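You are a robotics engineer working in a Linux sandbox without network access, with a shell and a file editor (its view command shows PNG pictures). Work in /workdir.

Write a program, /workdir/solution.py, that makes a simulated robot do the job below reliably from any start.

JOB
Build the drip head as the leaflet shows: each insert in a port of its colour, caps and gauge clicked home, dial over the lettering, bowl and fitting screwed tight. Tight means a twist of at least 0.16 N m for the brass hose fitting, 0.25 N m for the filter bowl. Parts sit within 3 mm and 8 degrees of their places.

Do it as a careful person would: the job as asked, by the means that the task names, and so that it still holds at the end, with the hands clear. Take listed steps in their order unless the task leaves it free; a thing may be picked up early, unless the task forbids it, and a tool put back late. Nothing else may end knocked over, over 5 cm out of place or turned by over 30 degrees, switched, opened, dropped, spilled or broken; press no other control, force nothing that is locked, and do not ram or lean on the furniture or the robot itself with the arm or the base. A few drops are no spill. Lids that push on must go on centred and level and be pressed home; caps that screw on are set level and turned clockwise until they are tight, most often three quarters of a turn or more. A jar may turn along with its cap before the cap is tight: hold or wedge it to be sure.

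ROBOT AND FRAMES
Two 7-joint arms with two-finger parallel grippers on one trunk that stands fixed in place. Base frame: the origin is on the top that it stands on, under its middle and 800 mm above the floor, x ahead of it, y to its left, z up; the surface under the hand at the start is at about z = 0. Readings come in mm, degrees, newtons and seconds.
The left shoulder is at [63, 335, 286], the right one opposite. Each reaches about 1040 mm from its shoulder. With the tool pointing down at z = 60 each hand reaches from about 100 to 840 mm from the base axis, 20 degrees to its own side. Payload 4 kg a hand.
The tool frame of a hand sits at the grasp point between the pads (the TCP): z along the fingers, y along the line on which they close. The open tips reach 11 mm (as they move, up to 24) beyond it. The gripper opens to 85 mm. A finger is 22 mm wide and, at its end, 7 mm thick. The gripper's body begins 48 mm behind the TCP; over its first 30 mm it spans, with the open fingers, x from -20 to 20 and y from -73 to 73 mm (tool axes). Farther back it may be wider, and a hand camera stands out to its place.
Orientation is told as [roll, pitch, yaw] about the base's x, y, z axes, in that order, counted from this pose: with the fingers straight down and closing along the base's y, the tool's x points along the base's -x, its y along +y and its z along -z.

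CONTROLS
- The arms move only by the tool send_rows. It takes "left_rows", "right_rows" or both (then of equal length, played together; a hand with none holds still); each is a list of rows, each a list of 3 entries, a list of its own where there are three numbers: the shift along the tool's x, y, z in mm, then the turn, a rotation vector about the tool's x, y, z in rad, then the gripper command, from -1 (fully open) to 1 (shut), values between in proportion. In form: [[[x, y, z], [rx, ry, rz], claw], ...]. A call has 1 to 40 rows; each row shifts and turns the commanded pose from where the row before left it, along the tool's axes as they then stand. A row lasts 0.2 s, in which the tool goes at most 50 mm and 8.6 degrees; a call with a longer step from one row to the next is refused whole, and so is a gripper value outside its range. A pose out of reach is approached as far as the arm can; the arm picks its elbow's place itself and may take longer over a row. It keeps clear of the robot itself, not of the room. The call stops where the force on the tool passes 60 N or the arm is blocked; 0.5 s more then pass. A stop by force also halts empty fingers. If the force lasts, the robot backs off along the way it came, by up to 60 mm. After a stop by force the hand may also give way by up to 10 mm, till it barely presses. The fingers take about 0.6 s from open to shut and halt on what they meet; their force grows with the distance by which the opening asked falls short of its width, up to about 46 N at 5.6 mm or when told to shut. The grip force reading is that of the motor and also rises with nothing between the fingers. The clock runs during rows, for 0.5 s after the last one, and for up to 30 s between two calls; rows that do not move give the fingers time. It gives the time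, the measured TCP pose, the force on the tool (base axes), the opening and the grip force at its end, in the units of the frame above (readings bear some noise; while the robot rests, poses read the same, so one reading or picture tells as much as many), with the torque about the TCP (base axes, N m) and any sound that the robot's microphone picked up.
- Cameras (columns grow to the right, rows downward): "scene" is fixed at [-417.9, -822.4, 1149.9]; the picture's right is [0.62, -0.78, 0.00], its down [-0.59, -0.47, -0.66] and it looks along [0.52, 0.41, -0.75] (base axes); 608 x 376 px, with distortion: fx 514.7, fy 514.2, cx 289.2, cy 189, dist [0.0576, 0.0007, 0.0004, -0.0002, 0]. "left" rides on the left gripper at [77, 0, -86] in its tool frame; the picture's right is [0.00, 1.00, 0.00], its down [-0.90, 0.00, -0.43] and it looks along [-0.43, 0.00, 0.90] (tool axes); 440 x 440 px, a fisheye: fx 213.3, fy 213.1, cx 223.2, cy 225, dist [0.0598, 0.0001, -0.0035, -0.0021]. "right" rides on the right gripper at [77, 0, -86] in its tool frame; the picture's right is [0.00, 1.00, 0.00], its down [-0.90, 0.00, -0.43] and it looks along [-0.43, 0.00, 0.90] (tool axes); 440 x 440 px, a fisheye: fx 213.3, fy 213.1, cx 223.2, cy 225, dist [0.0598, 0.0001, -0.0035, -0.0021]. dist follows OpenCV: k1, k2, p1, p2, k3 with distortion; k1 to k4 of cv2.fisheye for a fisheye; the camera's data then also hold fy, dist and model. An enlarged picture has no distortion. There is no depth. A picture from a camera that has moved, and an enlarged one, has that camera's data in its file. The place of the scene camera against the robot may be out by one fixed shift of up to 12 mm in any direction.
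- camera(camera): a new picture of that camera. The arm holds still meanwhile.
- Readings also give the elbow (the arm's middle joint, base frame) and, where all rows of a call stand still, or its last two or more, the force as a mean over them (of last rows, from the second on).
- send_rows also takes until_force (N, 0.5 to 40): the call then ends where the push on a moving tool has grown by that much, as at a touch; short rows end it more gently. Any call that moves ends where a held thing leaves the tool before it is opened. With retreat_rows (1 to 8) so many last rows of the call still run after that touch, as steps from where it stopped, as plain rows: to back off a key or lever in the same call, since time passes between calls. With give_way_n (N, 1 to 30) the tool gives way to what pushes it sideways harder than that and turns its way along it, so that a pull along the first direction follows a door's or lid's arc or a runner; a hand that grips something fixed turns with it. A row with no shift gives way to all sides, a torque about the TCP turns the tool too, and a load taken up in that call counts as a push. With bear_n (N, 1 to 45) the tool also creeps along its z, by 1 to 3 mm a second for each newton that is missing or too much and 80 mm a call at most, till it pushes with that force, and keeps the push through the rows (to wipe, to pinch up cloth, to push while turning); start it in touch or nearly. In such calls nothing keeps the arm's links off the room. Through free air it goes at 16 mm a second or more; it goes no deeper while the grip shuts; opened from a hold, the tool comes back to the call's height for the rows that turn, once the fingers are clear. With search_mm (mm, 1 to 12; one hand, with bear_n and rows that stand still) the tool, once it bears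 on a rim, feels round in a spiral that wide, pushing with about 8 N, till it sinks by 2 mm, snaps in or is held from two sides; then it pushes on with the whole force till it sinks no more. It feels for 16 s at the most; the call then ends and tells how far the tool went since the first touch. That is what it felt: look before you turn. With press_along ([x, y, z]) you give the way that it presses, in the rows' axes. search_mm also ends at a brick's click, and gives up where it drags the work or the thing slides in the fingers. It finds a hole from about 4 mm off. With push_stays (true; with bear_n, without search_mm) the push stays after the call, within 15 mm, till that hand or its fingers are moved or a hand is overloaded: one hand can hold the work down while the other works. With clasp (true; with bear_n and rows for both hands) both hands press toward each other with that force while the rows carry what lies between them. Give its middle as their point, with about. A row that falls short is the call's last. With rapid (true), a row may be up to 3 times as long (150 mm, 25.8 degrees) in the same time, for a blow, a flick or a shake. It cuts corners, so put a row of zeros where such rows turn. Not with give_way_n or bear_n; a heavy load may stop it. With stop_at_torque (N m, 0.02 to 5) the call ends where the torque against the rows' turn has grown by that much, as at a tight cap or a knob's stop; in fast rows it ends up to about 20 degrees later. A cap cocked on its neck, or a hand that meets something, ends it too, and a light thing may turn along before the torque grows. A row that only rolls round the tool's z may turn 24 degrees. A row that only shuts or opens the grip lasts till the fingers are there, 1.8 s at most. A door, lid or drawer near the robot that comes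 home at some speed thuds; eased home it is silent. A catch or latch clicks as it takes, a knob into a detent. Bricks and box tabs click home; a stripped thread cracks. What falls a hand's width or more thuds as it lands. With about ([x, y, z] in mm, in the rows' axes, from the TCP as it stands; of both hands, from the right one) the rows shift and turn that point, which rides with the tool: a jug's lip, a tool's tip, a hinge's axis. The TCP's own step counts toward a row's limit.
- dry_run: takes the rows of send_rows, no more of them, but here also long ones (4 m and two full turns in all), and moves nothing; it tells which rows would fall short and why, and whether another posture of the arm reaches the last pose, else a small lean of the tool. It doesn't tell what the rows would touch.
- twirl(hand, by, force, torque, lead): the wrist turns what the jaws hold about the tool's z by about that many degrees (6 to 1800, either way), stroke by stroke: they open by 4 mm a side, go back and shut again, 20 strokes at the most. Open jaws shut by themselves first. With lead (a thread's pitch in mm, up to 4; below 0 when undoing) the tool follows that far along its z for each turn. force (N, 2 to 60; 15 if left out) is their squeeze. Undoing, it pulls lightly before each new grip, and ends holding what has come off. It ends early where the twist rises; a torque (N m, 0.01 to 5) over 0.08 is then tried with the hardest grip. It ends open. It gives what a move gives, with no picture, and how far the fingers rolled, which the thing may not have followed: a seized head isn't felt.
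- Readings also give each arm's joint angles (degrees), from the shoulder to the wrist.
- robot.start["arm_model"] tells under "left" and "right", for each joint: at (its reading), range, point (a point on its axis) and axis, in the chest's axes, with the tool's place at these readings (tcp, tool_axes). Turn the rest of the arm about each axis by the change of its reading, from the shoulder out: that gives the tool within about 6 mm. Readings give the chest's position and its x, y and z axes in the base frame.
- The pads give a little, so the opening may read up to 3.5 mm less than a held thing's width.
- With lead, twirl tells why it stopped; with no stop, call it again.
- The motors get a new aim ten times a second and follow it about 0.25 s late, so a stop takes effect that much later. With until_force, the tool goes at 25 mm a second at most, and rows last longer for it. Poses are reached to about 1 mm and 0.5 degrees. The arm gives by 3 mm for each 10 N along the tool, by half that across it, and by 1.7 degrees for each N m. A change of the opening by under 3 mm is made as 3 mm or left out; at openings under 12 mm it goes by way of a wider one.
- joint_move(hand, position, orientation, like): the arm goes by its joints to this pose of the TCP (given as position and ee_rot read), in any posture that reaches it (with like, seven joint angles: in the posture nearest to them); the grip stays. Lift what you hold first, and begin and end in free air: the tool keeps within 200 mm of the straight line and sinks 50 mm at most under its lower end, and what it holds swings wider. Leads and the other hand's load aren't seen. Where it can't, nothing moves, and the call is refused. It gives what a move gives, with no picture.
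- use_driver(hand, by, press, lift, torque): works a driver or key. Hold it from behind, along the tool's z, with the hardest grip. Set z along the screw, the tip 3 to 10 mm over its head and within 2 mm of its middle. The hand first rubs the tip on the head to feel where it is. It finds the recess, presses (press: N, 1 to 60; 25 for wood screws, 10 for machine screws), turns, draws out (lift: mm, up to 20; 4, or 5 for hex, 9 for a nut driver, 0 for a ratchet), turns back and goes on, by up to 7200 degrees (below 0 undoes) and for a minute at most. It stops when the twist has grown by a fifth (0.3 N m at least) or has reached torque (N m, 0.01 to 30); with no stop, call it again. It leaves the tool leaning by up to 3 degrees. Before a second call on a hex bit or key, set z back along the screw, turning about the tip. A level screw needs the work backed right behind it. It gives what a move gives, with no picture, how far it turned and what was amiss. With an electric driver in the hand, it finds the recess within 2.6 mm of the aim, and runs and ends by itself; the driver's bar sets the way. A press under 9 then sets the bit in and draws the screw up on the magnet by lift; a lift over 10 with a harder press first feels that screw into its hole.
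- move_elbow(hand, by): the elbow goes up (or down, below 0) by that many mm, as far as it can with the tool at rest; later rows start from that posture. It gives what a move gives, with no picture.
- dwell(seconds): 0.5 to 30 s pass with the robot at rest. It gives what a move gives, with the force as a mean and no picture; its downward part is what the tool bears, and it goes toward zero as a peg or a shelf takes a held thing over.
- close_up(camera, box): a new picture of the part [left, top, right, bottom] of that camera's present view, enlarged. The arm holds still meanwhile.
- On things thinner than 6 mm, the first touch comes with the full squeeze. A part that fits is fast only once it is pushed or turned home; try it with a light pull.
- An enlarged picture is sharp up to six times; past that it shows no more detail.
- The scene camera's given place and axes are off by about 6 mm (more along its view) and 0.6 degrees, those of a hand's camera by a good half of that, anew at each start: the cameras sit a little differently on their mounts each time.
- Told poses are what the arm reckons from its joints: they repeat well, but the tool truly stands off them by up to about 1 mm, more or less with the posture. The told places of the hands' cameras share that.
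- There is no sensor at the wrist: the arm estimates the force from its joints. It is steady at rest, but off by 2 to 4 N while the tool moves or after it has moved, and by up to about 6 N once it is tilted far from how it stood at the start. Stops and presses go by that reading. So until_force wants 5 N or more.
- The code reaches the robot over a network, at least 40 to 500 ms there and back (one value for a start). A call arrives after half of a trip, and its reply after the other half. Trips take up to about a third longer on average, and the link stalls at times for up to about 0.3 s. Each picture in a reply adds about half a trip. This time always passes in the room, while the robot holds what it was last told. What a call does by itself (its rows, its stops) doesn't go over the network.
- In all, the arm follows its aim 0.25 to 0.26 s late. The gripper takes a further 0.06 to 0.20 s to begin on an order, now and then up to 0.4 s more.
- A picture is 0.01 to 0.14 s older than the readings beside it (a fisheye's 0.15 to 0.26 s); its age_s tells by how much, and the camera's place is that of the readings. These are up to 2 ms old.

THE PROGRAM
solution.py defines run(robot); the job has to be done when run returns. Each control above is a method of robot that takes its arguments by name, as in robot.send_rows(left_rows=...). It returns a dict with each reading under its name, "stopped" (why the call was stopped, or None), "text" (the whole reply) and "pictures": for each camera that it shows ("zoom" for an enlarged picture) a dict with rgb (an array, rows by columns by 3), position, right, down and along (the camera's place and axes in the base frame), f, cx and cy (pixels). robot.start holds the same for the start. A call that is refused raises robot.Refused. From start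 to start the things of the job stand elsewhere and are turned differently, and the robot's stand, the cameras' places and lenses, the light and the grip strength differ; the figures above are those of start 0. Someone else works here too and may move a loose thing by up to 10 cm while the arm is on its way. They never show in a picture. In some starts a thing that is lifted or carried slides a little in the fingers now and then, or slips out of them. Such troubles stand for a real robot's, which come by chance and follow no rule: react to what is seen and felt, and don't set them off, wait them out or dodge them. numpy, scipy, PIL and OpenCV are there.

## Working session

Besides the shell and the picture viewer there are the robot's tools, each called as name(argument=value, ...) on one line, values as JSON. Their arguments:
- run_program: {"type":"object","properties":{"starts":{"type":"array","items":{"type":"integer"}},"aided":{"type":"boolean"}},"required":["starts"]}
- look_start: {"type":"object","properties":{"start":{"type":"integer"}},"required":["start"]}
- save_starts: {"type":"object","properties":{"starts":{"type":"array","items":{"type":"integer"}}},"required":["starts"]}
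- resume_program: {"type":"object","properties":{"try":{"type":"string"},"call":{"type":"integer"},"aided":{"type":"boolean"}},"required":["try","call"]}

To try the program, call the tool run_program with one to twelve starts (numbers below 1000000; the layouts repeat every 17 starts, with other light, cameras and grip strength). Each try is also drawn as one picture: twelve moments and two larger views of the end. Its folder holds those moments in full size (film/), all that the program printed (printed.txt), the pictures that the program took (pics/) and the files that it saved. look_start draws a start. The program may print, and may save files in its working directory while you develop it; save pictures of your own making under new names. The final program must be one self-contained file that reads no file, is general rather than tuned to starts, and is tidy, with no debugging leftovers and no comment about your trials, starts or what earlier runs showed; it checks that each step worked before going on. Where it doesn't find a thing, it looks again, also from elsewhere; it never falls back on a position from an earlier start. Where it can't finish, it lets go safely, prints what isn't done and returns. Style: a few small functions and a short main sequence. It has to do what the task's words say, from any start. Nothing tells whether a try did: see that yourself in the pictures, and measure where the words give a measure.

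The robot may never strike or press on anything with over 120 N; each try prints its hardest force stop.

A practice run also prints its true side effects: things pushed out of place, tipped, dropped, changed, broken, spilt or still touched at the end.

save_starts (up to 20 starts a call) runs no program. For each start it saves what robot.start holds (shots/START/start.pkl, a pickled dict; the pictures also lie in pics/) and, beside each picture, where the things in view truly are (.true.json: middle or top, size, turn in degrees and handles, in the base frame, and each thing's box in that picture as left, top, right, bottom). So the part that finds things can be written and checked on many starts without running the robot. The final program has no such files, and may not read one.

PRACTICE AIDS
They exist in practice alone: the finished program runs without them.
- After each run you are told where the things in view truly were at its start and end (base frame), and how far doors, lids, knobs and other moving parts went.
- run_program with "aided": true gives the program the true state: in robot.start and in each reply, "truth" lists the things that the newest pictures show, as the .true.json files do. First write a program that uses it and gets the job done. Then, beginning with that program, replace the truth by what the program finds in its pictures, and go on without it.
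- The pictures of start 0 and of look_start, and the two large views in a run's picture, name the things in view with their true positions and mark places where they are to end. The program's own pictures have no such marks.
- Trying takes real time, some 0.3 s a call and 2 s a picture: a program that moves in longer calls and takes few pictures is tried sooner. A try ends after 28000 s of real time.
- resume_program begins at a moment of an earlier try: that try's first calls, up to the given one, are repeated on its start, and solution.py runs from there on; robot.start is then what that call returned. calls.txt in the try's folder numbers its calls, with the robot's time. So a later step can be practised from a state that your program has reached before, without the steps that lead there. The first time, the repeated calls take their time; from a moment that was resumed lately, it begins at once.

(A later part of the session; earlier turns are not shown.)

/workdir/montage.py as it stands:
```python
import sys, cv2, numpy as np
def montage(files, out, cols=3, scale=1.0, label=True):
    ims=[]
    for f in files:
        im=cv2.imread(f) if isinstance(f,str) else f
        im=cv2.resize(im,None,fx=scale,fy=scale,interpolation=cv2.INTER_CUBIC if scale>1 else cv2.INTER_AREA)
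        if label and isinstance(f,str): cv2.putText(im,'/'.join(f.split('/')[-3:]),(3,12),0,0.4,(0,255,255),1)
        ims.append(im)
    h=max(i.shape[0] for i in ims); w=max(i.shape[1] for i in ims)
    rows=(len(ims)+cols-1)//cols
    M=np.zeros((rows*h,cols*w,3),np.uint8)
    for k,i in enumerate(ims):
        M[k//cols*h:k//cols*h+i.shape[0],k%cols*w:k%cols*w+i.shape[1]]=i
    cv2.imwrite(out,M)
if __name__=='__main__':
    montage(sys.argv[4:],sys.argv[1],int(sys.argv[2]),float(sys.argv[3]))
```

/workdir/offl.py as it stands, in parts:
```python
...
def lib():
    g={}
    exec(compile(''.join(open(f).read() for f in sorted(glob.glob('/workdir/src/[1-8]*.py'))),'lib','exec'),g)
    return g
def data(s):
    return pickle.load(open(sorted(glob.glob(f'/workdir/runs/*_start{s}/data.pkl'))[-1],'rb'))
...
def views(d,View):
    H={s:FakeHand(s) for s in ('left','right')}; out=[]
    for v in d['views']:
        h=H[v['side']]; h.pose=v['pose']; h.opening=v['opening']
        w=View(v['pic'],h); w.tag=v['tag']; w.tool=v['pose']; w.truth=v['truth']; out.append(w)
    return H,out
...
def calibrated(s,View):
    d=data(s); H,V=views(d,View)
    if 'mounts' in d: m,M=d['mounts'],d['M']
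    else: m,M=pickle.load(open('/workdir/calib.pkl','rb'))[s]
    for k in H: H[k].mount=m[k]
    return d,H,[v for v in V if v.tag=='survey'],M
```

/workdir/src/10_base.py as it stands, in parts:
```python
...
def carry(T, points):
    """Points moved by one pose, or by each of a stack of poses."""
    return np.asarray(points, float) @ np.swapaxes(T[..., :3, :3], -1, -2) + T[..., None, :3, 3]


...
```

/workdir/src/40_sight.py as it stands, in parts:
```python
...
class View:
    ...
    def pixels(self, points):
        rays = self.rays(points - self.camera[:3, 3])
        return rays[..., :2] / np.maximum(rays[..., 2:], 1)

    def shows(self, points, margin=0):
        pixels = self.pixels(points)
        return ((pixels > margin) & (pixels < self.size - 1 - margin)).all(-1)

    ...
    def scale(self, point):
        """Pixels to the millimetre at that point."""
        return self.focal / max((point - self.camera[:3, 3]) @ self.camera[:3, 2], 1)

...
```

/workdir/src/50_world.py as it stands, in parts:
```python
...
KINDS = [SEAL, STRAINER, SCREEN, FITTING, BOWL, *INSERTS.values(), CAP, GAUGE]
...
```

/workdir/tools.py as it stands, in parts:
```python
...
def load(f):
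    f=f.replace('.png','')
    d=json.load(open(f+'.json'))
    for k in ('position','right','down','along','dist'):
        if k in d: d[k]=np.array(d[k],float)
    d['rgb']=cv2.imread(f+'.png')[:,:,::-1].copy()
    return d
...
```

```bash
cd /workdir && cat src/40_sight.py src/50_world.py
```

```text
# ---------------------------------------------------------------- seeing

GREY, BLACK = "grey", "black"


def sample(image, pixels):
    flat = np.ascontiguousarray(pixels, np.float32).reshape(-1, pixels.shape[-2], 2)
    values = cv2.remap(image, flat, None, cv2.INTER_LINEAR, borderMode=cv2.BORDER_REPLICATE)
    return values.reshape(pixels.shape[:-1] + (-1,))


class View:
    """An enlarged picture of a hand's camera."""

    def __init__(self, picture, hand):
        self.hand, self.told = hand, camera_pose(picture)
        self.focal, self.centre = picture["f"], np.array([picture["cx"], picture["cy"]])
        self.size = np.array(picture["rgb"].shape[1::-1])
        self.rgb = picture["rgb"].astype(np.float32)
        self.soft = cv2.GaussianBlur(self.rgb, (0, 0), 1.5)
        self.light = ndimage.maximum_filter(self.soft.max(-1), int(45 * self.scale(self.target(20)))) + 1
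        self.tone = np.sqrt(self.rgb + 4)
        self.fingers = placed(hand.pose, finger_solids(hand.read("opening")))
        self.fields = {}

    @property
    def camera(self):
        return self.told @ self.hand.mount

    def rays(self, vectors):
        lens = np.array([[self.focal, 0, self.centre[0]], [0, self.focal, self.centre[1]], Z])
        return vectors @ (self.camera[:3, :3] @ lens.T)

    def pixels(self, points):
        rays = self.rays(points - self.camera[:3, 3])
        return rays[..., :2] / np.maximum(rays[..., 2:], 1)

    def shows(self, points, margin=0):
        pixels = self.pixels(points)
        return ((pixels > margin) & (pixels < self.size - 1 - margin)).all(-1)

    def target(self, height):
        """The point at that height in the middle of the picture."""
        ray = self.camera[:3, :3] @ [*((self.size / 2 - self.centre) / self.focal), 1]
        return self.camera[:3, 3] + ray * (height - self.camera[2, 3]) / ray[2]

    def scale(self, point):
        """Pixels to the millimetre at that point."""
        return self.focal / max((point - self.camera[:3, 3]) @ self.camera[:3, 2], 1)

    def field(self, blur):
        """The direction of the edges as a doubled angle; its length is 1 on a clear edge."""
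        blur = max(1, round(2 * blur) / 2)
        if blur not in self.fields:
            tone = cv2.GaussianBlur(self.tone, (0, 0), blur)
            dy, dx = np.multiply(np.gradient(tone, axis=(0, 1)), blur)
            doubled = np.stack([dx * dx - dy * dy, 2 * dx * dy], -1).sum(2)
            energy = (dx * dx + dy * dy).sum(2)
            energy = np.maximum(energy, 0.35 * cv2.GaussianBlur(energy, (0, 0), 1.5 * blur))
            self.fields[blur] = np.float32(doubled / (energy[..., None] + 0.01))
        return self.fields[blur]

    def tint(self, points, colour):
        """How like a colour the picture is at the points, from 0 to 1."""
        pixels = self.pixels(points)
        rgb = sample(self.soft, pixels)
        saturation = np.ptp(rgb, axis=-1) / (rgb.max(-1) + 12)
        if colour in (GREY, BLACK):
            dark = np.clip((0.9 - rgb.max(-1) / sample(self.light, pixels)[..., 0]) / 0.2, 0, 1)
            return np.clip((0.3 - saturation) / 0.12, 0, 1) * (dark if colour == BLACK else 1)
        hue = cv2.cvtColor(rgb.reshape(1, -1, 3), cv2.COLOR_RGB2HSV)[0, :, 0].reshape(saturation.shape)
        off = np.abs((hue - colour[0] + 180) % 360 - 180)
        return np.clip((26 - off) / 12, 0, 1) * np.clip(2 * saturation / colour[1] - 1, 0, 1)

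    def trace(self, shape, T, spacing, screens=None):
        """A shape's outline in this view: points in space and their normals in the picture."""
        inverse = np.linalg.inv(T)
        points, tangents = shape.outline(carry(inverse, [self.camera[:3, 3]])[0], spacing)
        points, tangents = carry(T, points), tangents @ T[:3, :3].T
        if screens is not None:
            seen = self.shows(points, 3) & ~hidden(points, self.camera[:3, 3], self.fingers + screens)
            points, tangents = points[seen], tangents[seen]
        along = unit(self.pixels(points + 0.1 * tangents) - self.pixels(points))
        return points, along[:, ::-1] * (1, -1)

    def agreement(self, points, normals, blur, shifts=np.zeros((1, 3))):
        """How well edges in the picture follow an outline under each of the shifts."""
        if len(points) < 10:
            return np.zeros(len(shifts))
        nx, ny = normals.T
        doubled = np.stack([nx * nx - ny * ny, 2 * nx * ny], -1)
        doubled = np.float32(doubled - doubled.mean(0)).ravel()
        u, v, w = (np.float32(self.rays(points - self.camera[:3, 3])).T[:, None]
                   + np.float32(self.rays(shifts)).T[..., None])
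        found = cv2.remap(self.field(blur * self.scale(points[0])), u / w, v / w, cv2.INTER_LINEAR)
        return found.reshape(len(shifts), -1) @ doubled / max(doubled @ doubled, 0.7 * len(points))

    def edges(self, pixels, normals, reach):
        """How far along its normal each pixel is from the likeliest edge, and how sure that is."""
        steps = np.arange(-reach - 1.5, reach + 1.6, 0.5)
        tone = sample(cv2.GaussianBlur(self.tone, (0, 0), 1.0),
                      pixels[:, None] + steps[:, None] * normals[:, None])
        slope = np.linalg.norm(tone[:, 2:] - tone[:, :-2], axis=-1)
        before, here, after, steps = slope[:, :-2], slope[:, 1:-1], slope[:, 2:], steps[2:-2]
        peaks = here * (here >= np.maximum(before, after))
        best = np.arange(len(pixels)), (np.sqrt(peaks) * np.exp(-(steps / reach) ** 2)).argmax(1)
        bend = np.maximum(2 * here[best] - before[best] - after[best], 1e-6)
        offsets = steps[best[1]] + 0.25 * np.clip((after[best] - before[best]) / bend, -1, 1)
        return offsets, np.clip((peaks[best] - 0.05) / 0.2, 0, 1)


def nudge(frame, change):
    """A small shift and turn, told in the axes of `frame`."""
    return frame @ pose(change[:3]) @ turn(change[3:]) @ np.linalg.inv(frame)


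def refine(shape, T, views, frame, spread, screens=(), reaches=(3, 2, 1.2, 0.8, 0.6)):
    """Fits a pose to the edges; `spread` is how far it may shift and turn in `frame`."""
    change, prior = np.zeros(6), 1 / np.square(spread)
    for reach in reaches:
        now = nudge(frame, change)
        slopes, gaps, weights = [np.zeros((0, 6))], [[]], [[]]
        for view in views:
            points, normals = view.trace(shape, now @ T, 1.5, list(screens))
            if len(points) > 5:
                pixels, scale = view.pixels(points), view.scale(points[0])
                offsets, sure = view.edges(pixels, normals, max(reach * scale, 2))
                steps = np.array([nudge(frame, change + 0.01 * e) for e in np.eye(6)])
                moved = view.pixels(carry(steps @ np.linalg.inv(now), points)) - pixels
                slopes.append((moved * normals).sum(-1).T / 0.01 / scale)
                gaps.append(offsets / scale)
                weights.append(sure * min(scale / 3, 1) ** 2)
        slopes, gaps, weights = map(np.concatenate, (slopes, gaps, weights))
        step = np.zeros(6)
        for _ in range(6):
            trust = 4 * weights / (1 + ((gaps - slopes @ step) / (0.35 * reach)) ** 2)
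            step = np.linalg.solve(slopes.T * trust @ slopes + np.diag(prior),
                                   slopes.T @ (trust * gaps) - prior * change)
        change += step
    return nudge(frame, change) @ T


def match(shape, T, view, screens=()):
    """How well a view bears out a pose: near 1 at best, near 0 if there is nothing."""
    return view.agreement(*view.trace(shape, T, 1.5, list(screens)), 0.4)[0]


def sweep(shape, T, shifts, view, blur, screens=None):
    """The agreement of a view with a pose under each of many small shifts."""
    return view.agreement(*view.trace(shape, T, 2.5 * blur, screens), blur, shifts)


def patch(reach, step):
    line = np.arange(-reach, reach + step / 2, step)
    return lattice(line, line, [0])


# ---------------------------------------------------------------- the kit and the bench

HUES = {"red": 2, "green": 127, "blue": 221}


class Kind:
    """A sort of part. `middle` is the height of its body's middle; a colour is hue, saturation."""

    def __init__(self, name, count, colour, middle, *pieces):
        self.name, self.count, self.colour, self.middle = name, count, colour, middle
        self.shape = Shape(*pieces)
        self.radius = max(r for r, _ in pieces[0][1])
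        self.step = 1 + self.radius / 7
        self.height = max(carry(frame, [z * Z + r * X for r, z in profile])[:, 2].max()
                          for frame, profile, _ in pieces)
        self.marks = lattice((-0.4 * self.radius, 0.4 * self.radius), (-0.4 * self.radius, 0.4 * self.radius),
                             middle + np.array([-0.4, 0.4]) * min(middle, self.height - middle))

    def standing(self, heading=0.0):
        return turn(Z, heading)

    def lying(self, heading):
        """On its side with its middle over the origin and its top toward the heading."""
        lift = 10 if self is GAUGE else self.radius
        return turn(Z, heading + 180) @ pose(lift * Z) @ turn(Y, -90) @ pose(-self.middle * Z)

    def rests(self):
        """The ways in which it can be at rest, as far as its outline tells them apart."""
        standing = np.arange(0, 180, 10) if self is GAUGE else [0]
        lying = np.arange(0, 360 if self in (CAP, FITTING, BOWL, GAUGE) else 180, 15)
        groups = [[self.standing(h) for h in standing], [self.lying(h) for h in lying]]
        return groups[:1] if self is SEAL else groups


SEAL = Kind("seal", 1, (17, 0.45), 3, turned([(27, 0), (27, 6)], [(20.3, 6)]))
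SEAL.marks = np.array([turn(Z, a)[:3, 0] * 23.6 + 6 * Z for a in range(0, 360, 45)])
STRAINER = Kind("strainer", 1, GREY, 14, turned([(6.8, 0), (8, 1.2), (8, 26.8), (6.8, 28)]))
SCREEN = Kind("screen", 1, GREY, 25, turned([(13.45, 0), (13.45, 50)], [(10, 0), (10, 50)]))
FITTING = Kind("fitting", 1, (43, 0.5), 16, turned(
    [(16.7, 0), (16.7, 32), (8, 32), (8, 41.8), (6.3, 44), (8, 46.7), (8, 56.3), (6.8, 58)]))
BOWL = Kind("bowl", 1, (183, 0.25), 37, turned([(26.65, 0), (25.8, 71), (23.3, 75.5)], [(21.5, 0)]))
INSERTS = {name: Kind(f"{name} insert", 2, (hue, 0.22), 14,
                      turned([(6.1, 0), (7, 0.9), (7, 27.1), (6.1, 28)]))
           for name, hue in HUES.items()}
CAP = Kind("cap", 6, BLACK, 16.5, turned(
    [(14, 0), (14, 30.9), (12, 33), (2.4, 33), (2.4, 39.6), (3.3, 39.6), (2, 47)]))
GAUGE = Kind("gauge", 1, GREY, 49,
             turned([(22, -10), (22, 10)], frame=pose(49 * Z) @ turn(Y, -90)),
             turned([(5, 0), (5, 15), (7, 15), (7, 27)]))
KINDS = [SEAL, STRAINER, SCREEN, FITTING, BOWL, *INSERTS.values(), CAP, GAUGE]

# The manifold's frame has its origin on the table under the gauge's socket and y toward the inlet.
DECK = 49.0
PORTS = lattice((-25, 25), (-147.5, -97.5, -47.5), [0])
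SOCKET, BOSS, INLET = lattice([0], (0, 76.3, 146.3), [0])
PORT = [(10.6, DECK), (10.6, 63.2)], [(8.15, 63.2), (14.5, DECK), (18.6, DECK)]
MANIFOLD = Shape(
    *[turned(*PORT, pose(port)) for port in PORTS],
    turned([(9.9, DECK), (9.9, 65.4)], [(6.1, 65.4)], pose(SOCKET)),
    turned([(19.5, DECK), (19.5, 65.7), (18, 67.6), (8.85, 67.6), (8.85, 84.4)], (), pose(BOSS)),
    turned([(11.5, DECK), (11.5, 63.5)], [(9.3, 63.5)], pose(INLET)))

# What parts can rest on, and what stands about, in the manifold's frame.
TABLE = box((-520, -590, -100), (700, 1200, 0))
BOARD = box((-112.5, -351, 0), (107.5, 356, 13))
BLOCK = box((-48, -173, 0), (48, 173, DECK))
RAILS = box((-15, 273, 0), (15, 336, 21))
FLOORS = [TABLE, BOARD, BLOCK, RAILS]
HOLDER = rod((64.5, 226, 0), (64.5, 226, 30), 15)
SPRAYER = placed(pose((-30, -421, 0)) @ turn(Z, 17), [
    rod((0, -18, 0), (0, -18, 120), 25), rod((0, 18, 0), (0, 18, 120), 25),
    box((-16, -62, 120), (16, 20, 160)), box((-16, -62, 155), (16, 42, 218))])
LEAFLET = placed(pose((120, 0, 0)) @ turn(Y, 27), [box((0, -325, -10), (150, 110, 310))])
BAGS = [box((108, 130, 0), (300, 400, 300)), box((88, 352, 0), (300, 520, 200))]
TOOLS = [rod((16, 564, 0), (16, 564, 60), 42), box((-135, 470, 0), (-40, 760, 45))]
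SCENERY = SPRAYER + LEAFLET + BAGS + TOOLS


def ground(points, floors):
    """The points, put down on the highest of the floors beneath them."""
    points = np.array(points, float) * (1, 1, 0)
    for frame, half in floors:
        top = frame[2, 3] + half[2]
        over = distance(points * (1, 1, 0) + (top - 0.01) * Z, [(frame, half)]) < 0
        points[over, 2] = np.maximum(points[over, 2], top)
    return points
```

```bash
cd /workdir && cat src/55_find.py src/60_bench.py t4.py offl.py exp/gather.py
```

```text
def scan(shape, rests, spots, views, screens, blur):
    """For each spot, the best agreement of the views with any of the rests there, and which."""
    sums, counts = np.zeros((len(rests), len(spots))), np.zeros(len(spots))
    cells = spots[:, :2] // 110 @ (1, 100)
    for cell in np.unique(cells):
        inside = np.flatnonzero(cells == cell)
        middle = spots[inside].mean(0)
        for view in views:
            seen = inside[view.shows(spots[inside] + 25 * Z, 10)]
            seen = seen[~hidden(spots[seen] + 25 * Z, view.camera[:3, 3], screens, range(0, 300, 20))]
            if len(seen):
                counts[seen] += 1
                sums[:, seen] += [sweep(shape, pose(middle) @ rest, spots[seen] - middle, view, blur)
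                                  for rest in rests]
    return sums.max(0) / (counts + 0.3), sums.argmax(0)


def peaks(spots, scores, count, apart):
    """The indices of the best spots that lie apart from one another."""
    scores, found = scores.copy(), []
    while len(found) < count and scores.max(initial=0) > 0:
        found.append(scores.argmax())
        scores[np.linalg.norm(spots[:, :2] - spots[found[-1], :2], axis=1) < apart] = 0
    return found


def find_manifold(views):
    """The pose under which all nine round features of the manifold lie on round edges."""
    xs, ys = np.arange(100, 500, 2.5), np.arange(-850, 600, 2.5)
    spots = lattice(xs, ys, [0])
    scores = scan(Shape(turned(*PORT)), [np.eye(4)], spots, views, [], 1.4)[0]
    guesses = np.array([pose(spots[i]) @ turn(Z, heading) @ pose(-port) for port in PORTS
                        for i in peaks(spots, scores, 4, 25) for heading in range(360)])
    cells = (carry(guesses, [*PORTS, SOCKET, BOSS, INLET]) - spots[0])[..., :2] / 2.5
    means = ndimage.map_coordinates(scores.reshape(len(xs), -1), cells.T, order=1).mean(0)
    return guesses[means.argmax()] if means.max() > 0.4 else None


def shifted(shape, tries, views, reach, screens=()):
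    """The best of some poses, each shifted about by up to `reach`."""
    shifts = patch(reach, 1.0)
    scores = np.array([sum(sweep(shape, T, shifts, view, 0.8, list(screens)) for view in views)
                       for T in tries])
    which, where = np.unravel_index(scores.argmax(), scores.shape)
    return pose(shifts[where]) @ tries[which]


def fit_mount(hand, views, manifold):
    """Corrects a camera's mount so that its views agree about the manifold's pose."""
    def adopt(guess):
        hand.mount = nudge(np.eye(4), guess[:6])
        return manifold @ pose((*guess[6:8], 0)) @ turn(Z, guess[8])

    def misses(guess):
        T = adopt(guess)
        gaps = [(view.pixels(carry(T, points)) - pixels).ravel() / scale for view, points, pixels, scale in seen]
        return np.concatenate(gaps + [guess[:6] / (5, 5, 5, 0.4, 0.4, 0.4)])

    guess = np.zeros(9)
    for reach, slack in ((12, 4), (2, 1), (0, 0.5)):
        T, seen = adopt(guess), []
        for view in views:
            frame = pose(view.target(58))
            tries = [nudge(frame, a * np.eye(6)[5]) @ T for a in (-slack / 3, 0, slack / 3)]
            fit = refine(MANIFOLD, shifted(MANIFOLD, tries, [view], reach), [view], frame,
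                         slack * np.array([1, 1, 1, 0.2, 0.2, 0.4]))
            if match(MANIFOLD, fit, view) > 0.35:
                points = view.trace(MANIFOLD, fit, 15, [])[0]
                seen.append((view, carry(np.linalg.inv(fit), points), view.pixels(points),
                             view.scale(frame[:3, 3])))
        if len(seen) < 4:
            raise Trouble(f"the {hand.side} camera does not make out the manifold")
        guess = optimize.least_squares(misses, guess, loss="soft_l1", f_scale=0.3).x
    hand.residual = [np.sqrt(np.mean((v.pixels(carry(adopt(guess), p)) - u) ** 2)) / k for v, p, u, k in seen]
    return adopt(guess)


class Part:
    """A part, where it is, and how sure that is."""

    def __init__(self, kind, T, score=1.0):
        self.kind, self.pose, self.score = kind, T, score

    @property
    def centre(self):
        return carry(self.pose, [self.kind.middle * Z])[0]

    @property
    def stands(self):
        return self.pose[2, 2] > 0.8

    @property
    def solids(self):
        return placed(self.pose, self.kind.shape.solids)

    def overlaps(self, other):
        return min(distance(carry(a.pose, a.kind.marks), b.solids).min()
                   for a, b in ((self, other), (other, self))) < 0.5


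def likeness(kind, T, views, screens):
    """How well the views bear out a part at that pose, in outline and colour."""
    scores, weights = [0], [0.1]
    for view in views:
        points, normals = view.trace(kind.shape, T, 1.5, screens)
        if len(points) > 20:
            colour = view.tint(carry(T, kind.marks), kind.colour).mean()
            scores.append(view.agreement(points, normals, 0.4, patch(0.5, 0.5)).max() * min(1, 0.2 + 1.3 * colour))
            weights.append(len(points) / len(view.trace(kind.shape, T, 1.5)[0]))
    return np.average(scores, weights=weights)


def fit_resting(kind, T, views, screens, reach, turns):
    """A part near that pose, fitted as one that rests on something level."""
    frame = pose(carry(T, [kind.middle * Z])[0])
    is_round = T[2, 2] > 0.8 and kind is not GAUGE
    tries = [T] if is_round else [nudge(frame, a * np.eye(6)[5]) @ T for a in turns]
    T = shifted(kind.shape, tries, views, reach, screens)
    frame = pose(carry(T, [kind.middle * Z])[0])
    lean = 0.2 if T[2, 2] > 0.8 else 1.0
    T = refine(kind.shape, T, views, frame, (3, 3, 0.2, lean, lean, 5), screens, (2, 1.2, 0.8, 0.6))
    return Part(kind, T, likeness(kind, T, views, screens))


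def tinted(kind, spots, views):
    """How far each spot shows the kind's colour, on average over the views."""
    marks = kind.marks if kind is SEAL else lattice([0], [0], (8, 16, 24))
    sums, counts = np.zeros(len(spots)), np.full(len(spots), 0.01)
    for view in views:
        seen = view.shows(spots + 15 * Z)
        if seen.any():
            sums[seen] += view.tint(spots[seen, None] + marks, kind.colour).mean(1)
            counts[seen] += 1
    return sums / counts


def candidates(kind, rests, spots, views, screens):
    """The likeliest places of a kind of part among the spots, each fitted to the views."""
    tint = tinted(kind, spots, views) if kind.colour != GREY else np.ones(len(spots))
    spots, tint, found = spots[tint > 0.2], tint[tint > 0.2], []
    scores, which = scan(kind.shape, rests, spots, views, screens, kind.step / 2)
    for i in peaks(spots, scores * np.minimum(0.2 + tint, 1), 2 * kind.count + 3, kind.radius + 4):
        near = [view for view in views if view.shows(spots[i] + 25 * Z)]
        about = nearby(screens, np.concatenate([np.linspace(spots[i], v.camera[:3, 3], 12) for v in near]), 70)
        turns = (-10, 0, 10) if len(rests) < 20 else (-10, 0, 10, 170, 180, 190)
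        found.append(fit_resting(kind, pose(spots[i]) @ rests[which[i]], near, about, 5, turns))
        found[-1].coarse = scores[i]
    return found


# ---------------------------------------------------------------- what the robot knows

class Bench:
    """The two hands and what is known about the things in front of them."""

    def __init__(self, robot):
        self.hands = [Hand(robot, "left"), Hand(robot, "right")]
        self.scenery = TRUNK + [box((100, -900, -100), (900, 900, 240)), box((450, -900, 0), (900, 900, 300))]
        self.floors, self.loose, self.fitted = [], [], []
        self.manifold = self.origin = None

    def solids(self, but=None):
        fixed = self.scenery + self.floors
        if self.manifold is not None:
            fixed += placed(self.manifold, MANIFOLD.solids)
        return fixed + [solid for part in self.loose + self.fitted if part is not but for solid in part.solids]

    def other(self, hand):
        return self.hands[hand is self.hands[0]]

    def travel(self, hand, goal, then=(), but=None):
        """Takes a hand to a pose, once the other one is out of the way."""
        self.park(self.other(hand))
        return hand.travel(goal, self.solids(but) + self.other(hand).solids(), then)

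    def park(self, hand):
        side = 1 if hand.side == "left" else -1
        rest = tool_pose((230, 620 * side, 340), -90 * side)
        if np.linalg.norm(hand.aim[:3, 3] - rest[:3, 3]) > 30 and not hand.travel(rest, self.solids()):
            raise Trouble(f"the {hand.side} arm finds no way to its resting place")

    def photograph(self, ys):
        """Views of the bench from high up, two from each of these places along it."""
        views = []
        for k, y in sorted(enumerate(ys), key=lambda stop: (stop[1] > 0, abs(stop[1]))):
            hand, side = (self.hands[0], 1) if y > 0 else (self.hands[1], -1)
            if self.travel(hand, tool_pose((250 + 70 * (k % 2), y - 77 * side, 330), -90 * side)):
                views += [hand.look(lattice(xs, (y - 120, y + 120), [20])) for xs in ((60, 300), (260, 500))]
        return views

    def find_manifold(self):
        for hand in self.hands:
            hand.move(raised(hand.aim, 360 - hand.aim[2, 3]))
        views = []
        for ys in ((0, -200, -400), (100, 300, 500, -100, -300, -500, -700)):
            views += self.photograph(ys)
            found = find_manifold(views)
            if found is not None:
                return self.lay_out(found)
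        raise Trouble("the manifold is nowhere to be seen")

    def lay_out(self, manifold):
        self.manifold = self.origin = manifold
        self.scenery = TRUNK + placed(manifold, SCENERY + [HOLDER])
        self.floors = placed(manifold, FLOORS)

    def calibrate(self, hand):
        """Looks at the manifold from all round, near and far, to correct the camera's mount."""
        line = carry(self.manifold, lattice([0], np.arange(-60, 160, 10), [0]))
        spot = line[np.argmin(np.maximum(np.linalg.norm(line - SHOULDERS[hand.side], axis=1), 690))]
        out = unit((spot - SHOULDERS[hand.side]) * (1, 1, 0))
        middle, views = np.degrees(np.arctan2(out[1], out[0])) + 180, []
        for yaw, height in ((135, 150), (45, 150), (-45, 150), (-135, 150), (-60, 310), (60, 310)):
            tools = np.array([tool_pose(spot + height * Z - back * out, middle + yaw) for back in range(0, 200, 10)])
            if self.travel(hand, tools[np.argmin(np.maximum(strain(hand.side, tools), 0.3))]):
                reach = 0.3 * height + 50
                views.append(hand.look(spot + lattice((-45, 45), (-reach, reach), [55])))
        return fit_mount(hand, views, self.manifold)
from offl import *
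import time
globals().update(lib())
np.set_printoptions(suppress=True,linewidth=200)
NAMES={'red flow insert':'red insert','green flow insert':'green insert','blue flow insert':'blue insert','inlet strainer':'strainer','orange seal':'seal','filter screen':'screen','barbed cap':'cap','brass hose fitting':'fitting'}
for s in map(int,sys.argv[1:]):
    d,H,V,M=calibrated(s,View); t0=time.time()
    screens=placed(M,SCENERY+[BLOCK]+MANIFOLD.solids)+TRUNK
    found=[]; spare=[]; line=f'start {s}:'
    for group in [[SEAL,BOWL,FITTING,*INSERTS.values()],[CAP,GAUGE,SCREEN],[STRAINER]]:
        sol=[x for p in found for x in p.solids]; F=[]
        for kind in group:
            spots=ground(carry(M,lattice(np.arange(-240,220,kind.step),np.arange(-500,500,kind.step),[0])),placed(M,[TABLE,BOARD,RAILS]))
            spots=spots[distance(spots+8*Z,screens+sol)>4]
            for k,rests in enumerate(kind.rests()):
                C=candidates(kind,rests,carry(M,patch(4,2)+(64.5,226,13)) if kind is GAUGE and k==0 else spots,V,screens+sol)
                for p in C: p.score*=0.75 if k and kind in (SCREEN,STRAINER) else 1
                F+=C
        for p in sorted(F,key=lambda p:-p.score):
            if any(p.overlaps(q) for q in found): continue
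            (found if sum(q.kind is p.kind for q in found)<p.kind.count else spare).append(p)
    for kind in KINDS:
        tru=[np.array(x['centre']) for x in d['truth'] if NAMES[x['name']]==kind.name]
        out=[]
        for n,p in enumerate([p for p in found+spare if p.kind is kind][:kind.count+1]):
            c=carry(p.pose,[kind.height/2*Z])[0]
            e=min([np.linalg.norm(c-x) for x in tru],default=-1)
            if n==kind.count: out.append('|')
            out.append(f"{p.score*100:.0f}{'' if p.stands else '_'}"+(f"[{e:.1f}]" if 0<=e<6 else f"({c[0]:.0f},{c[1]:.0f})" if n<kind.count else ''))
        line+=f' {kind.name[:3].upper()} '+' '.join(out)
    print(line,f'{time.time()-t0:.0f}s',flush=True)
    pickle.dump([(p.kind.name,p.pose,p.score) for p in found],open(f'found{s}.pkl','wb'))
import pickle,glob,sys,numpy as np,cv2,types
from montage import montage
def lib():
    g={}
    exec(compile(''.join(open(f).read() for f in sorted(glob.glob('/workdir/src/[1-8]*.py'))),'lib','exec'),g)
    return g
def data(s):
    return pickle.load(open(sorted(glob.glob(f'/workdir/runs/*_start{s}/data.pkl'))[-1],'rb'))
class FakeHand:
    def __init__(s,side): s.side=side; s.mount=np.eye(4)
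    def read(s,n): return s.opening
def views(d,View):
    H={s:FakeHand(s) for s in ('left','right')}; out=[]
    for v in d['views']:
        h=H[v['side']]; h.pose=v['pose']; h.opening=v['opening']
        w=View(v['pic'],h); w.tag=v['tag']; w.tool=v['pose']; w.truth=v['truth']; out.append(w)
    return H,out
def draw(view,items,scale=1,img=None):
    im=cv2.resize(view.rgb[:,:,::-1].astype(np.uint8),None,fx=scale,fy=scale,interpolation=cv2.INTER_CUBIC) if img is None else img
    for shape,T,col in items:
        p,n=view.trace(shape,T,2.0/scale,[])
        for u in view.pixels(p): cv2.circle(im,(int(round((u[0]+.5)*scale-.5)),int(round((u[1]+.5)*scale-.5))),0,col,-1)
    return im
def calibrated(s,View):
    d=data(s); H,V=views(d,View)
    if 'mounts' in d: m,M=d['mounts'],d['M']
    else: m,M=pickle.load(open('/workdir/calib.pkl','rb'))[s]
    for k in H: H[k].mount=m[k]
    return d,H,[v for v in V if v.tag=='survey'],M
import pickle
def run(robot):
    out=[]; last=[None]; cu=robot.close_up; tag=['search']
    def close_up(**k):
        last[0]=cu(**k); return last[0]
    robot.close_up=close_up
    look=Hand.look
    def rec(h,pts):
        v=look(h,pts); r=last[0]
        out.append(dict(tag=tag[0],side=h.side,pose=h.pose.copy(),opening=float(h.read('opening')),pic=dict(r['pictures']['zoom']),joints=h.read('joint angles'),truth=None))
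        return v
    Hand.look=rec
    B=Bench(robot); L,R=B.hands
    truth=robot.start['truth']
    sy=[t['centre'][1] for t in truth if 'seal' in t['name']][0]
    try:
        B.find_manifold(); tag[0]='calib'
        Ms=[B.calibrate(h) for h in (R,L)]
        for h,M in zip((R,L),Ms): print(h.side,h.mount[:3,3].round(1),rotvec(h.mount).round(2),M[:2,3].round(1),rotvec(M)[2].round(2),np.round(h.residual,2))
        B.lay_out(Ms[0]); tag[0]='survey'
        B.photograph(B.origin[1,3]+np.arange(-450,451,100))
        for t in truth:
            if t['tilt']>45 and 'insert' in t['name']:
                c=np.array(t['centre']); tag[0]='near'
                for yaw in (45,135,225,315):
                    T=tool_pose([min(c[0],370),c[1],250],yaw)
                    if B.travel(R,T): R.look(c+lattice(*[(-18,18)]*3))
    finally:
        pickle.dump(dict(views=out,truth=truth,sy=sy,mounts={h.side:h.mount for h in B.hands},M=B.origin),open('data.pkl','wb'))
```

```bash
cd /workdir; ls runs | tail -30; ls start0/pics; ls v | tail -30
```

```text
006_start7
006_start8
007_start7
008_start9
009_start3
010_start3
011_start2
012_start6
013_start6
014_start0
015_start0
016_start0
017_start0
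018_start0
019_start0
020_start0
021_start0
022_start6
023_start6
024_start6
025_start0
025_start1
025_start2
025_start3
025_start4
025_start5
025_start7
025_start8
026_start10
026_start9
000_left.json
000_left.png
000_right.json
000_right.png
000_scene.json
000_scene.png
a.png
b.png
```

View /workdir/start0/pics/000_scene.png

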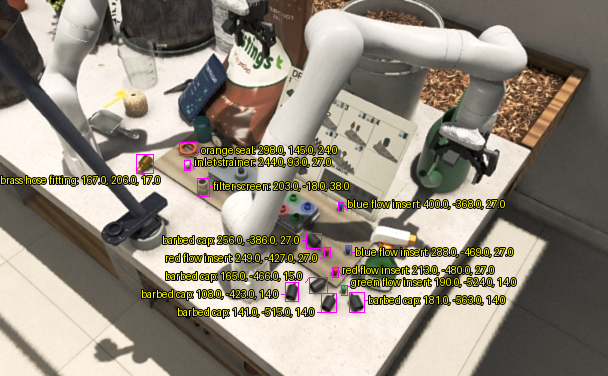

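```bash
cd /workdir && cat montage.py && cat > t6.py <<'EOF'
from offl import *
globals().update(lib())
s=int(sys.argv[1])
d=data(s); H,V=views(d,View)
ims=[v.rgb[:,:,::-1].astype(np.uint8) for v in V if v.tag==sys.argv[2]]
print(len(ims),[ (v.tag) for v in V].count('survey'))
ims=ims[int(sys.argv[3]):int(sys.argv[4])]
rows=[np.hstack(ims[i:i+3]+[np.zeros_like(ims[0])]*(3-len(ims[i:i+3]))) for i in range(0,len(ims),3)]
cv2.imwrite('v/a.png',np.vstack(rows))
EOF
python3 t6.py 9 calib 0 6
```

```text
import sys, cv2, numpy as np
def montage(files, out, cols=3, scale=1.0, label=True):
    ims=[]
    for f in files:
        im=cv2.imread(f) if isinstance(f,str) else f
        im=cv2.resize(im,None,fx=scale,fy=scale,interpolation=cv2.INTER_CUBIC if scale>1 else cv2.INTER_AREA)
        if label and isinstance(f,str): cv2.putText(im,'/'.join(f.split('/')[-3:]),(3,12),0,0.4,(0,255,255),1)
        ims.append(im)
    h=max(i.shape[0] for i in ims); w=max(i.shape[1] for i in ims)
    rows=(len(ims)+cols-1)//cols
    M=np.zeros((rows*h,cols*w,3),np.uint8)
    for k,i in enumerate(ims):
        M[k//cols*h:k//cols*h+i.shape[0],k%cols*w:k%cols*w+i.shape[1]]=i
    cv2.imwrite(out,M)
if __name__=='__main__':
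    montage(sys.argv[4:],sys.argv[1],int(sys.argv[2]),float(sys.argv[3]))
12 20
```

View /workdir/v/a.png

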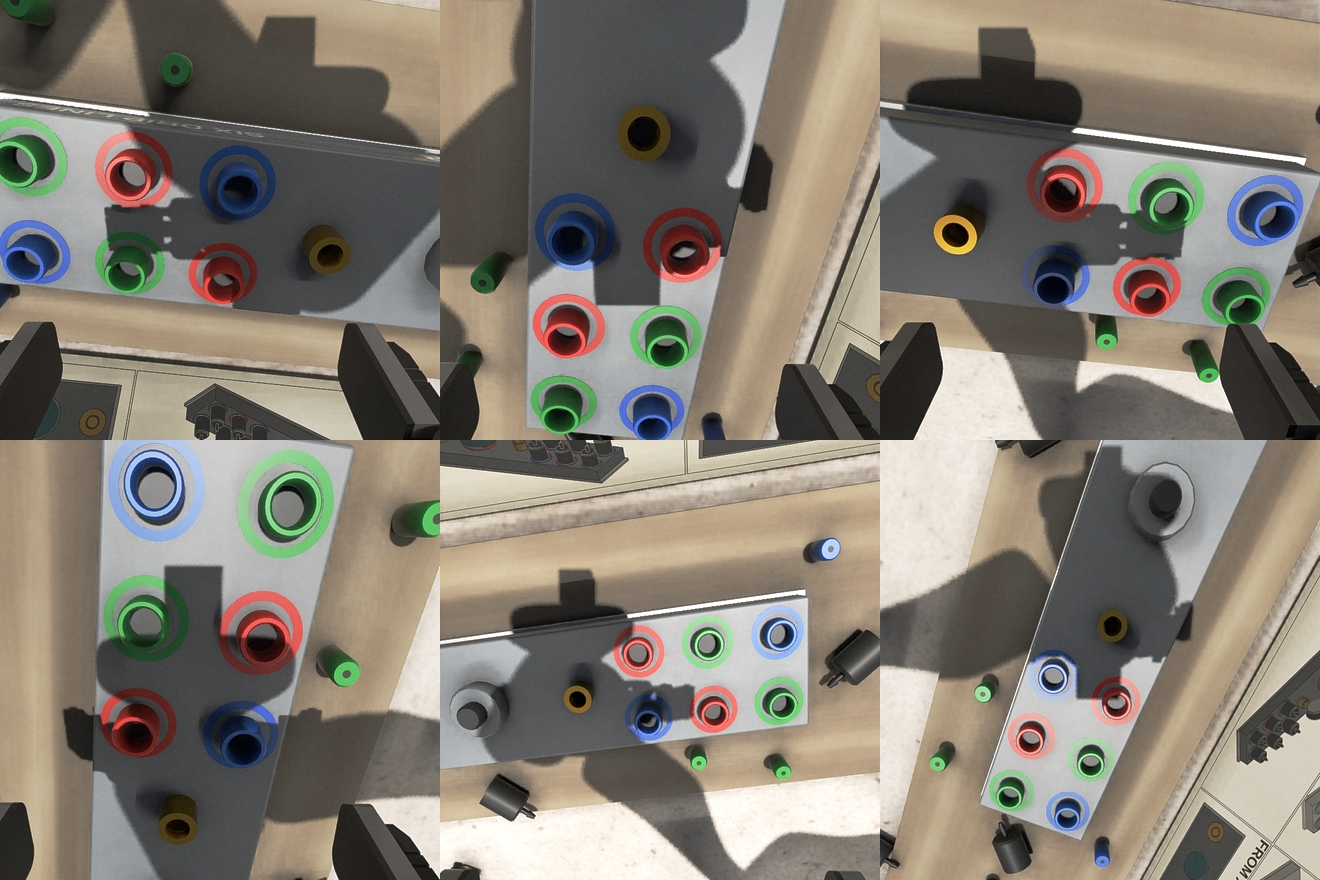

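```bash
cd /workdir && cat > t6.py <<'EOF'
from offl import *
globals().update(lib())
ims=[]
for s,names in ((9,('gauge','seal','fitting')),(10,('gauge','seal')),(0,('gauge',))):
    d,H,V,M=calibrated(s,View)
    F=pickle.load(open(f'found{s}.pkl','rb'))
    for n,T,sc in F:
        if n in names:
            k=[k for k in KINDS if k.name==n][0]; c=carry(T,[k.middle*Z])[0]
            for v in [v for v in V if v.shows(c,30)][:4 if n=='gauge' else 2]:
                u=v.pixels(c); r=int(45*v.scale(c))
                im=cv2.getRectSubPix(v.rgb[:,:,::-1].astype(np.uint8),(2*r,2*r),tuple(map(float,u)))
                im=cv2.resize(im,(200,200),interpolation=cv2.INTER_CUBIC); cv2.putText(im,f'{s} {n}',(2,12),0,0.4,(0,0,255)); ims.append(im)
montage(ims,'v/a.png',6)
EOF
python3 t6.py; grep -n "yaw\|def " exp/common.py | head -30; ls exp; grep -ln "tip_reach(46)\|46" exp/*.py
```

```text
3:def proj(pic,P):
9:def show(h,tag=''):
12:def snap(h,P=None,size=45,names=()):
25:def setup(robot):
33:def scenery(sy):
35:def park(h,solids):
36:    h.move(tool_pose([min(h.aim[0,3],380),h.aim[1,3],340],tilt_and_yaw(h.aim)[1]))
38:def go(h,T,solids,then=()):
41:def tr(h,name):
42:    return [(t['centre'],t['tilt'],t['yaw']) for t in h.reply['truth'] if name in t['name']]
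43:def say(r,tag=''):
common.py
gather.py
geo.py
m1.py
m2.py
m3.py
m4.py
m5.py
m6.py
m7.py
m8.py
exp/m4.py
exp/m5.py
exp/m6.py
exp/m7.py
```

View /workdir/v/a.png

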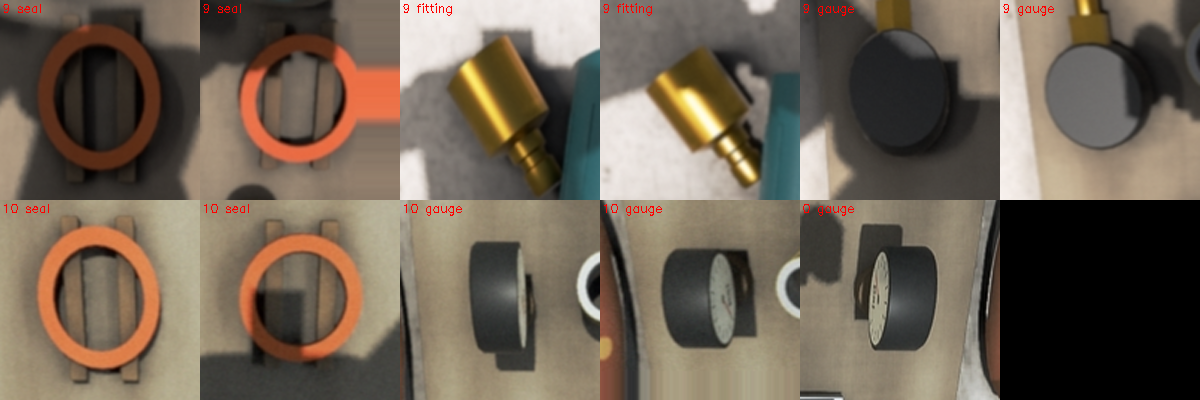

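```bash
cd /workdir && cat exp/m6.py; sed -n 1,60p runs/014_start0/printed.txt | cut -c1-260 | head -40
```

```text
def run(robot):
    H=setup(robot); L,R=H['left'],H['right']
    sy=145; S=scenery(sy)+[box((250,sy-480,0),(346,sy-130,135))]
    sock=np.array([298.3,sy-304.5,0]); port=np.array([323.3,sy-452,0])
    p=np.array([288,-469,27.]); snap(L); print([(t['name'],t['centre'],t['size'],t['yaw']) for t in L.reply['truth'][-3:]])
    L.move(raised(L.aim,100))
    park(L,S)
    G=tool_pose([p[0],p[1],p[2]+14+tip_reach(14)-12],-90)
    R.grip(28); go(R,raised(G,80),S,[G]); R.move(G,step=15); R.grip(9); show(R,'insert')
    R.move(raised(G,70),step=15)
    P=pose(port+(63.2+14)*Z-p)@G
    R.move(raised(P,25),raised(P,5),step=15); show(R,'over'); snap(R,port+70*Z,25); print(tr(R,'blue'))
    R.send([raised(P,-18)],step=3,until_force=6); show(R,'seat'); print('tips',R.pose[2,3]-tip_reach(14),tr(R,'blue'))
    R.grip(28); print(tr(R,'blue')); R.move(raised(P,40)); snap(R,port+60*Z,25)
    R.grip(0); R.send([tool_pose(port+(60+24)*Z)],step=3,until_force=25); show(R,'press'); print('tips',R.pose[2,3]-24,tr(R,'blue')); R.move(raised(P,40))
    park(R,S)
    # cap
    p=np.array([205,-243,13.])
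    G=tool_pose(p+(12+tip_reach(28))*Z,0)
    L.grip(42); go(L,raised(G,85),S); snap(L,p+20*Z,30); L.move(G,step=15); L.grip(22); show(L,'cap')
    L.move(raised(G,85),step=15)
    P=pose(port+63.2*Z-p)@G
    L.move(raised(P,30),step=15); snap(L,port+80*Z,35); L.move(raised(P,4),step=5); snap(L,port+70*Z,35)
    for f in (6,12,20,30):
        L.send([raised(P,-28)],step=3,until_force=f); show(L,'cap%d'%f); print('foot',L.pose[2,3]-G[2,3]+13,tr(L,'cap')[1])
    L.grip(42); L.move(raised(P,60)); snap(L,port+60*Z,35)
    # gauge
    p=np.array([363,sy-78,62.])
    G=tool_pose(p+(tip_reach(44)-10)*Z,0)
    L.move(raised(L.aim,80)); L.grip(58); go(L,raised(G,110),S,[G]); L.move(raised(G,50)); snap(L,p-10*Z,45,['gauge']); L.send([G],step=8,until_force=8); L.grip(37); show(L,'gauge')
    L.move(raised(G,30),step=5); show(L,'lifted'); snap(L,p+20*Z,40,['gauge'])
    L.move(raised(G,130),step=15)
    W=pose([-60,-150,130])@G
    L.move(W); print('held',W[:3,3],p-G[:3,3])
    for yaw,tilt in ((90,-55),(60,-55)):
        V=tool_pose([0,0,0],yaw)@turn(Y,tilt)
        cam=carry(V,[[77,0,-86]])[0]; look=V[:3,:3]@unit(np.array([-0.3,0,0.95]))
        V[:3,3]=W[:3,3]-30*Z-260*look-cam
        print(V[:3,3],look)
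        if R.travel(V,S+L.solids()): snap(R,W[:3,3]-25*Z,45,['gauge'])
    park(R,S)
    P=pose(sock+(65.4+49)*Z-p)@G
    L.move(raised(P,60),step=20); snap(L,sock+80*Z,45); L.move(raised(P,10),step=8);  snap(L,sock+80*Z,45)
    for f in (6,12,20,30):
        L.send([raised(P,-28)],step=3,until_force=f); show(L,'gauge%d'%f); print('centre',L.pose[2,3]-G[2,3]+62)
    L.grip(56); L.move(raised(P,60)); snap(L,sock+80*Z,50,['gauge'])
park True
seal pos [299.1 145.8  44.9] aim [298.  145.   42.3] rot [ 0.  -0.1  0. ] F [-0.9 -1.3  8.7] M [ 0.29  0.12 -0.01] op 25.6 gf 29.0 stop  | 
[([298.0, 145.0, 107.0], 0, -90.0)] [298.1 145.5 127.3]
over pos [298.8 -82.5 121.6] aim [298.3 -83.  122. ] rot [ 0.1 -0.1  0. ] F [ 0.1 -1.1  0.5] M [0.08 0.15 0.13] op 25.6 gf 28.6 stop  | 
   truth {'name': 'orange seal', 'centre': [298.0, -83.0, 101.0], 'yaw': -90.0, 'tilt': 0, 'foot_top_z': [98.0, 104.0]}
seat pos [298.7 -83.   97. ] aim [298.7 -83.   97. ] rot [0.1 0.  0. ] F [ 1.5 -1.1  2.1] M [0.1  0.35 0.16] op 20.8 gf 0.2 stop stopped in row 7 (left hand): the held thing left the tool; the commanded pose is now the measured one | 
   truth {'name': 'orange seal', 'centre': [304.0, -86.0, 70.0], 'yaw': -73.0, 'tilt': 0, 'foot_top_z': [67.0, 73.0]}
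open pos [298.7 -82.9  96.9] aim [298.7 -83.   97. ] rot [ 0.1 -0.1  0. ] F [ 1.4 -1.2  0.9] M [0.11 0.33 0.17] op 60.0 gf 0.0 stop  | 
[([301.0, -84.0, 63.0], 25, -75.0)]
   truth {'name': 'orange seal', 'centre': [301.0, -84.0, 63.0], 'yaw': -75.0, 'tilt': 25, 'foot_top_z': [45.0, 82.0]}
seat pos [298.2 -83.1 114.8] aim [298.2 -83.1 114.8] rot [-0.1 -0.2  0. ] F [-0.2 -1.1  2.5] M [ 0.11 -0.05  0.22] op 26.0 gf 17.4 stop stopped in row 9 (left hand): the force on the tool changed by as much as was asked; the commanded pose now li | 
bowl down pos [372.8 150.   73.8] aim [373.  150.   74.2] rot [0. 0. 0.] F [ 1.8 -0.8  1.5] M [0.2  0.31 0.31] op 70.4 gf 0.0 stop  | 
bowl pos [372.8 150.1  73.8] aim [373.  150.   74.2] rot [0. 0. 0.] F [ 1.7 -1.   1.5] M [0.22 0.31 0.29] op 54.0 gf 45.2 stop  | 
   truth {'name': 'filter screen', 'centre': [298.0, -83.0, 92.0], 'yaw': -14.0, 'tilt': 0, 'foot_top_z': [67.0, 117.0]}
bowl seat pos [297.9 -82.3 134.4] aim [297.9 -82.3 134.4] rot [0.  0.1 0. ] F [-0.6 -1.3  0.5] M [ 0.17 -0.13  0.15] op 54.0 gf 45.0 stop stopped in row 3 (left hand): the force on the tool changed by as much as was asked; the commanded pose now li | 
twirl pos [294.2 -79.6 137.8] aim [294.2 -79.6 137.8] rot [0.3 0.5 0. ] F [ 1.  -2.2  1. ] M [0.39 0.18 0.11] op 67.6 gf 0.3 stop  | fingers rolled: 720.0 / strokes: 6
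[] [([298.0, -83.0, 63.0], 5, -80.0)]
twirl pos [297.6 -80.  140.2] aim [297.6 -80.  140.2] rot [0.3 0.4 0.1] F [ 0.9 -1.2  0.1] M [0.16 0.22 0.17] op 66.8 gf 0.0 stop  | fingers rolled: 720.0 / strokes: 6
[] [([298.0, -83.0, 62.0], 2, -80.0)]
twirl pos [297.9 -81.8 141.6] aim [297.9 -81.8 141.6] rot [ 0.7  0.3 -0.2] F [-0.8 -0.8 -0.8] M [ 0.14 -0.1   0.1 ] op 66.8 gf 0.0 stop  | fingers rolled: 720.0 / strokes: 6
[] [([298.0, -83.0, 61.0], 1, -80.0)]
['red flow insert', 'green flow insert', 'blue flow insert', 'blue flow insert', 'red flow insert', 'green flow insert', 'inlet strainer', 'orange seal', 'filter screen', 'barbed cap', 'barbed cap', 'barbed cap', 'barbed cap', 'barbed cap', 'barbed cap', 'bras
```

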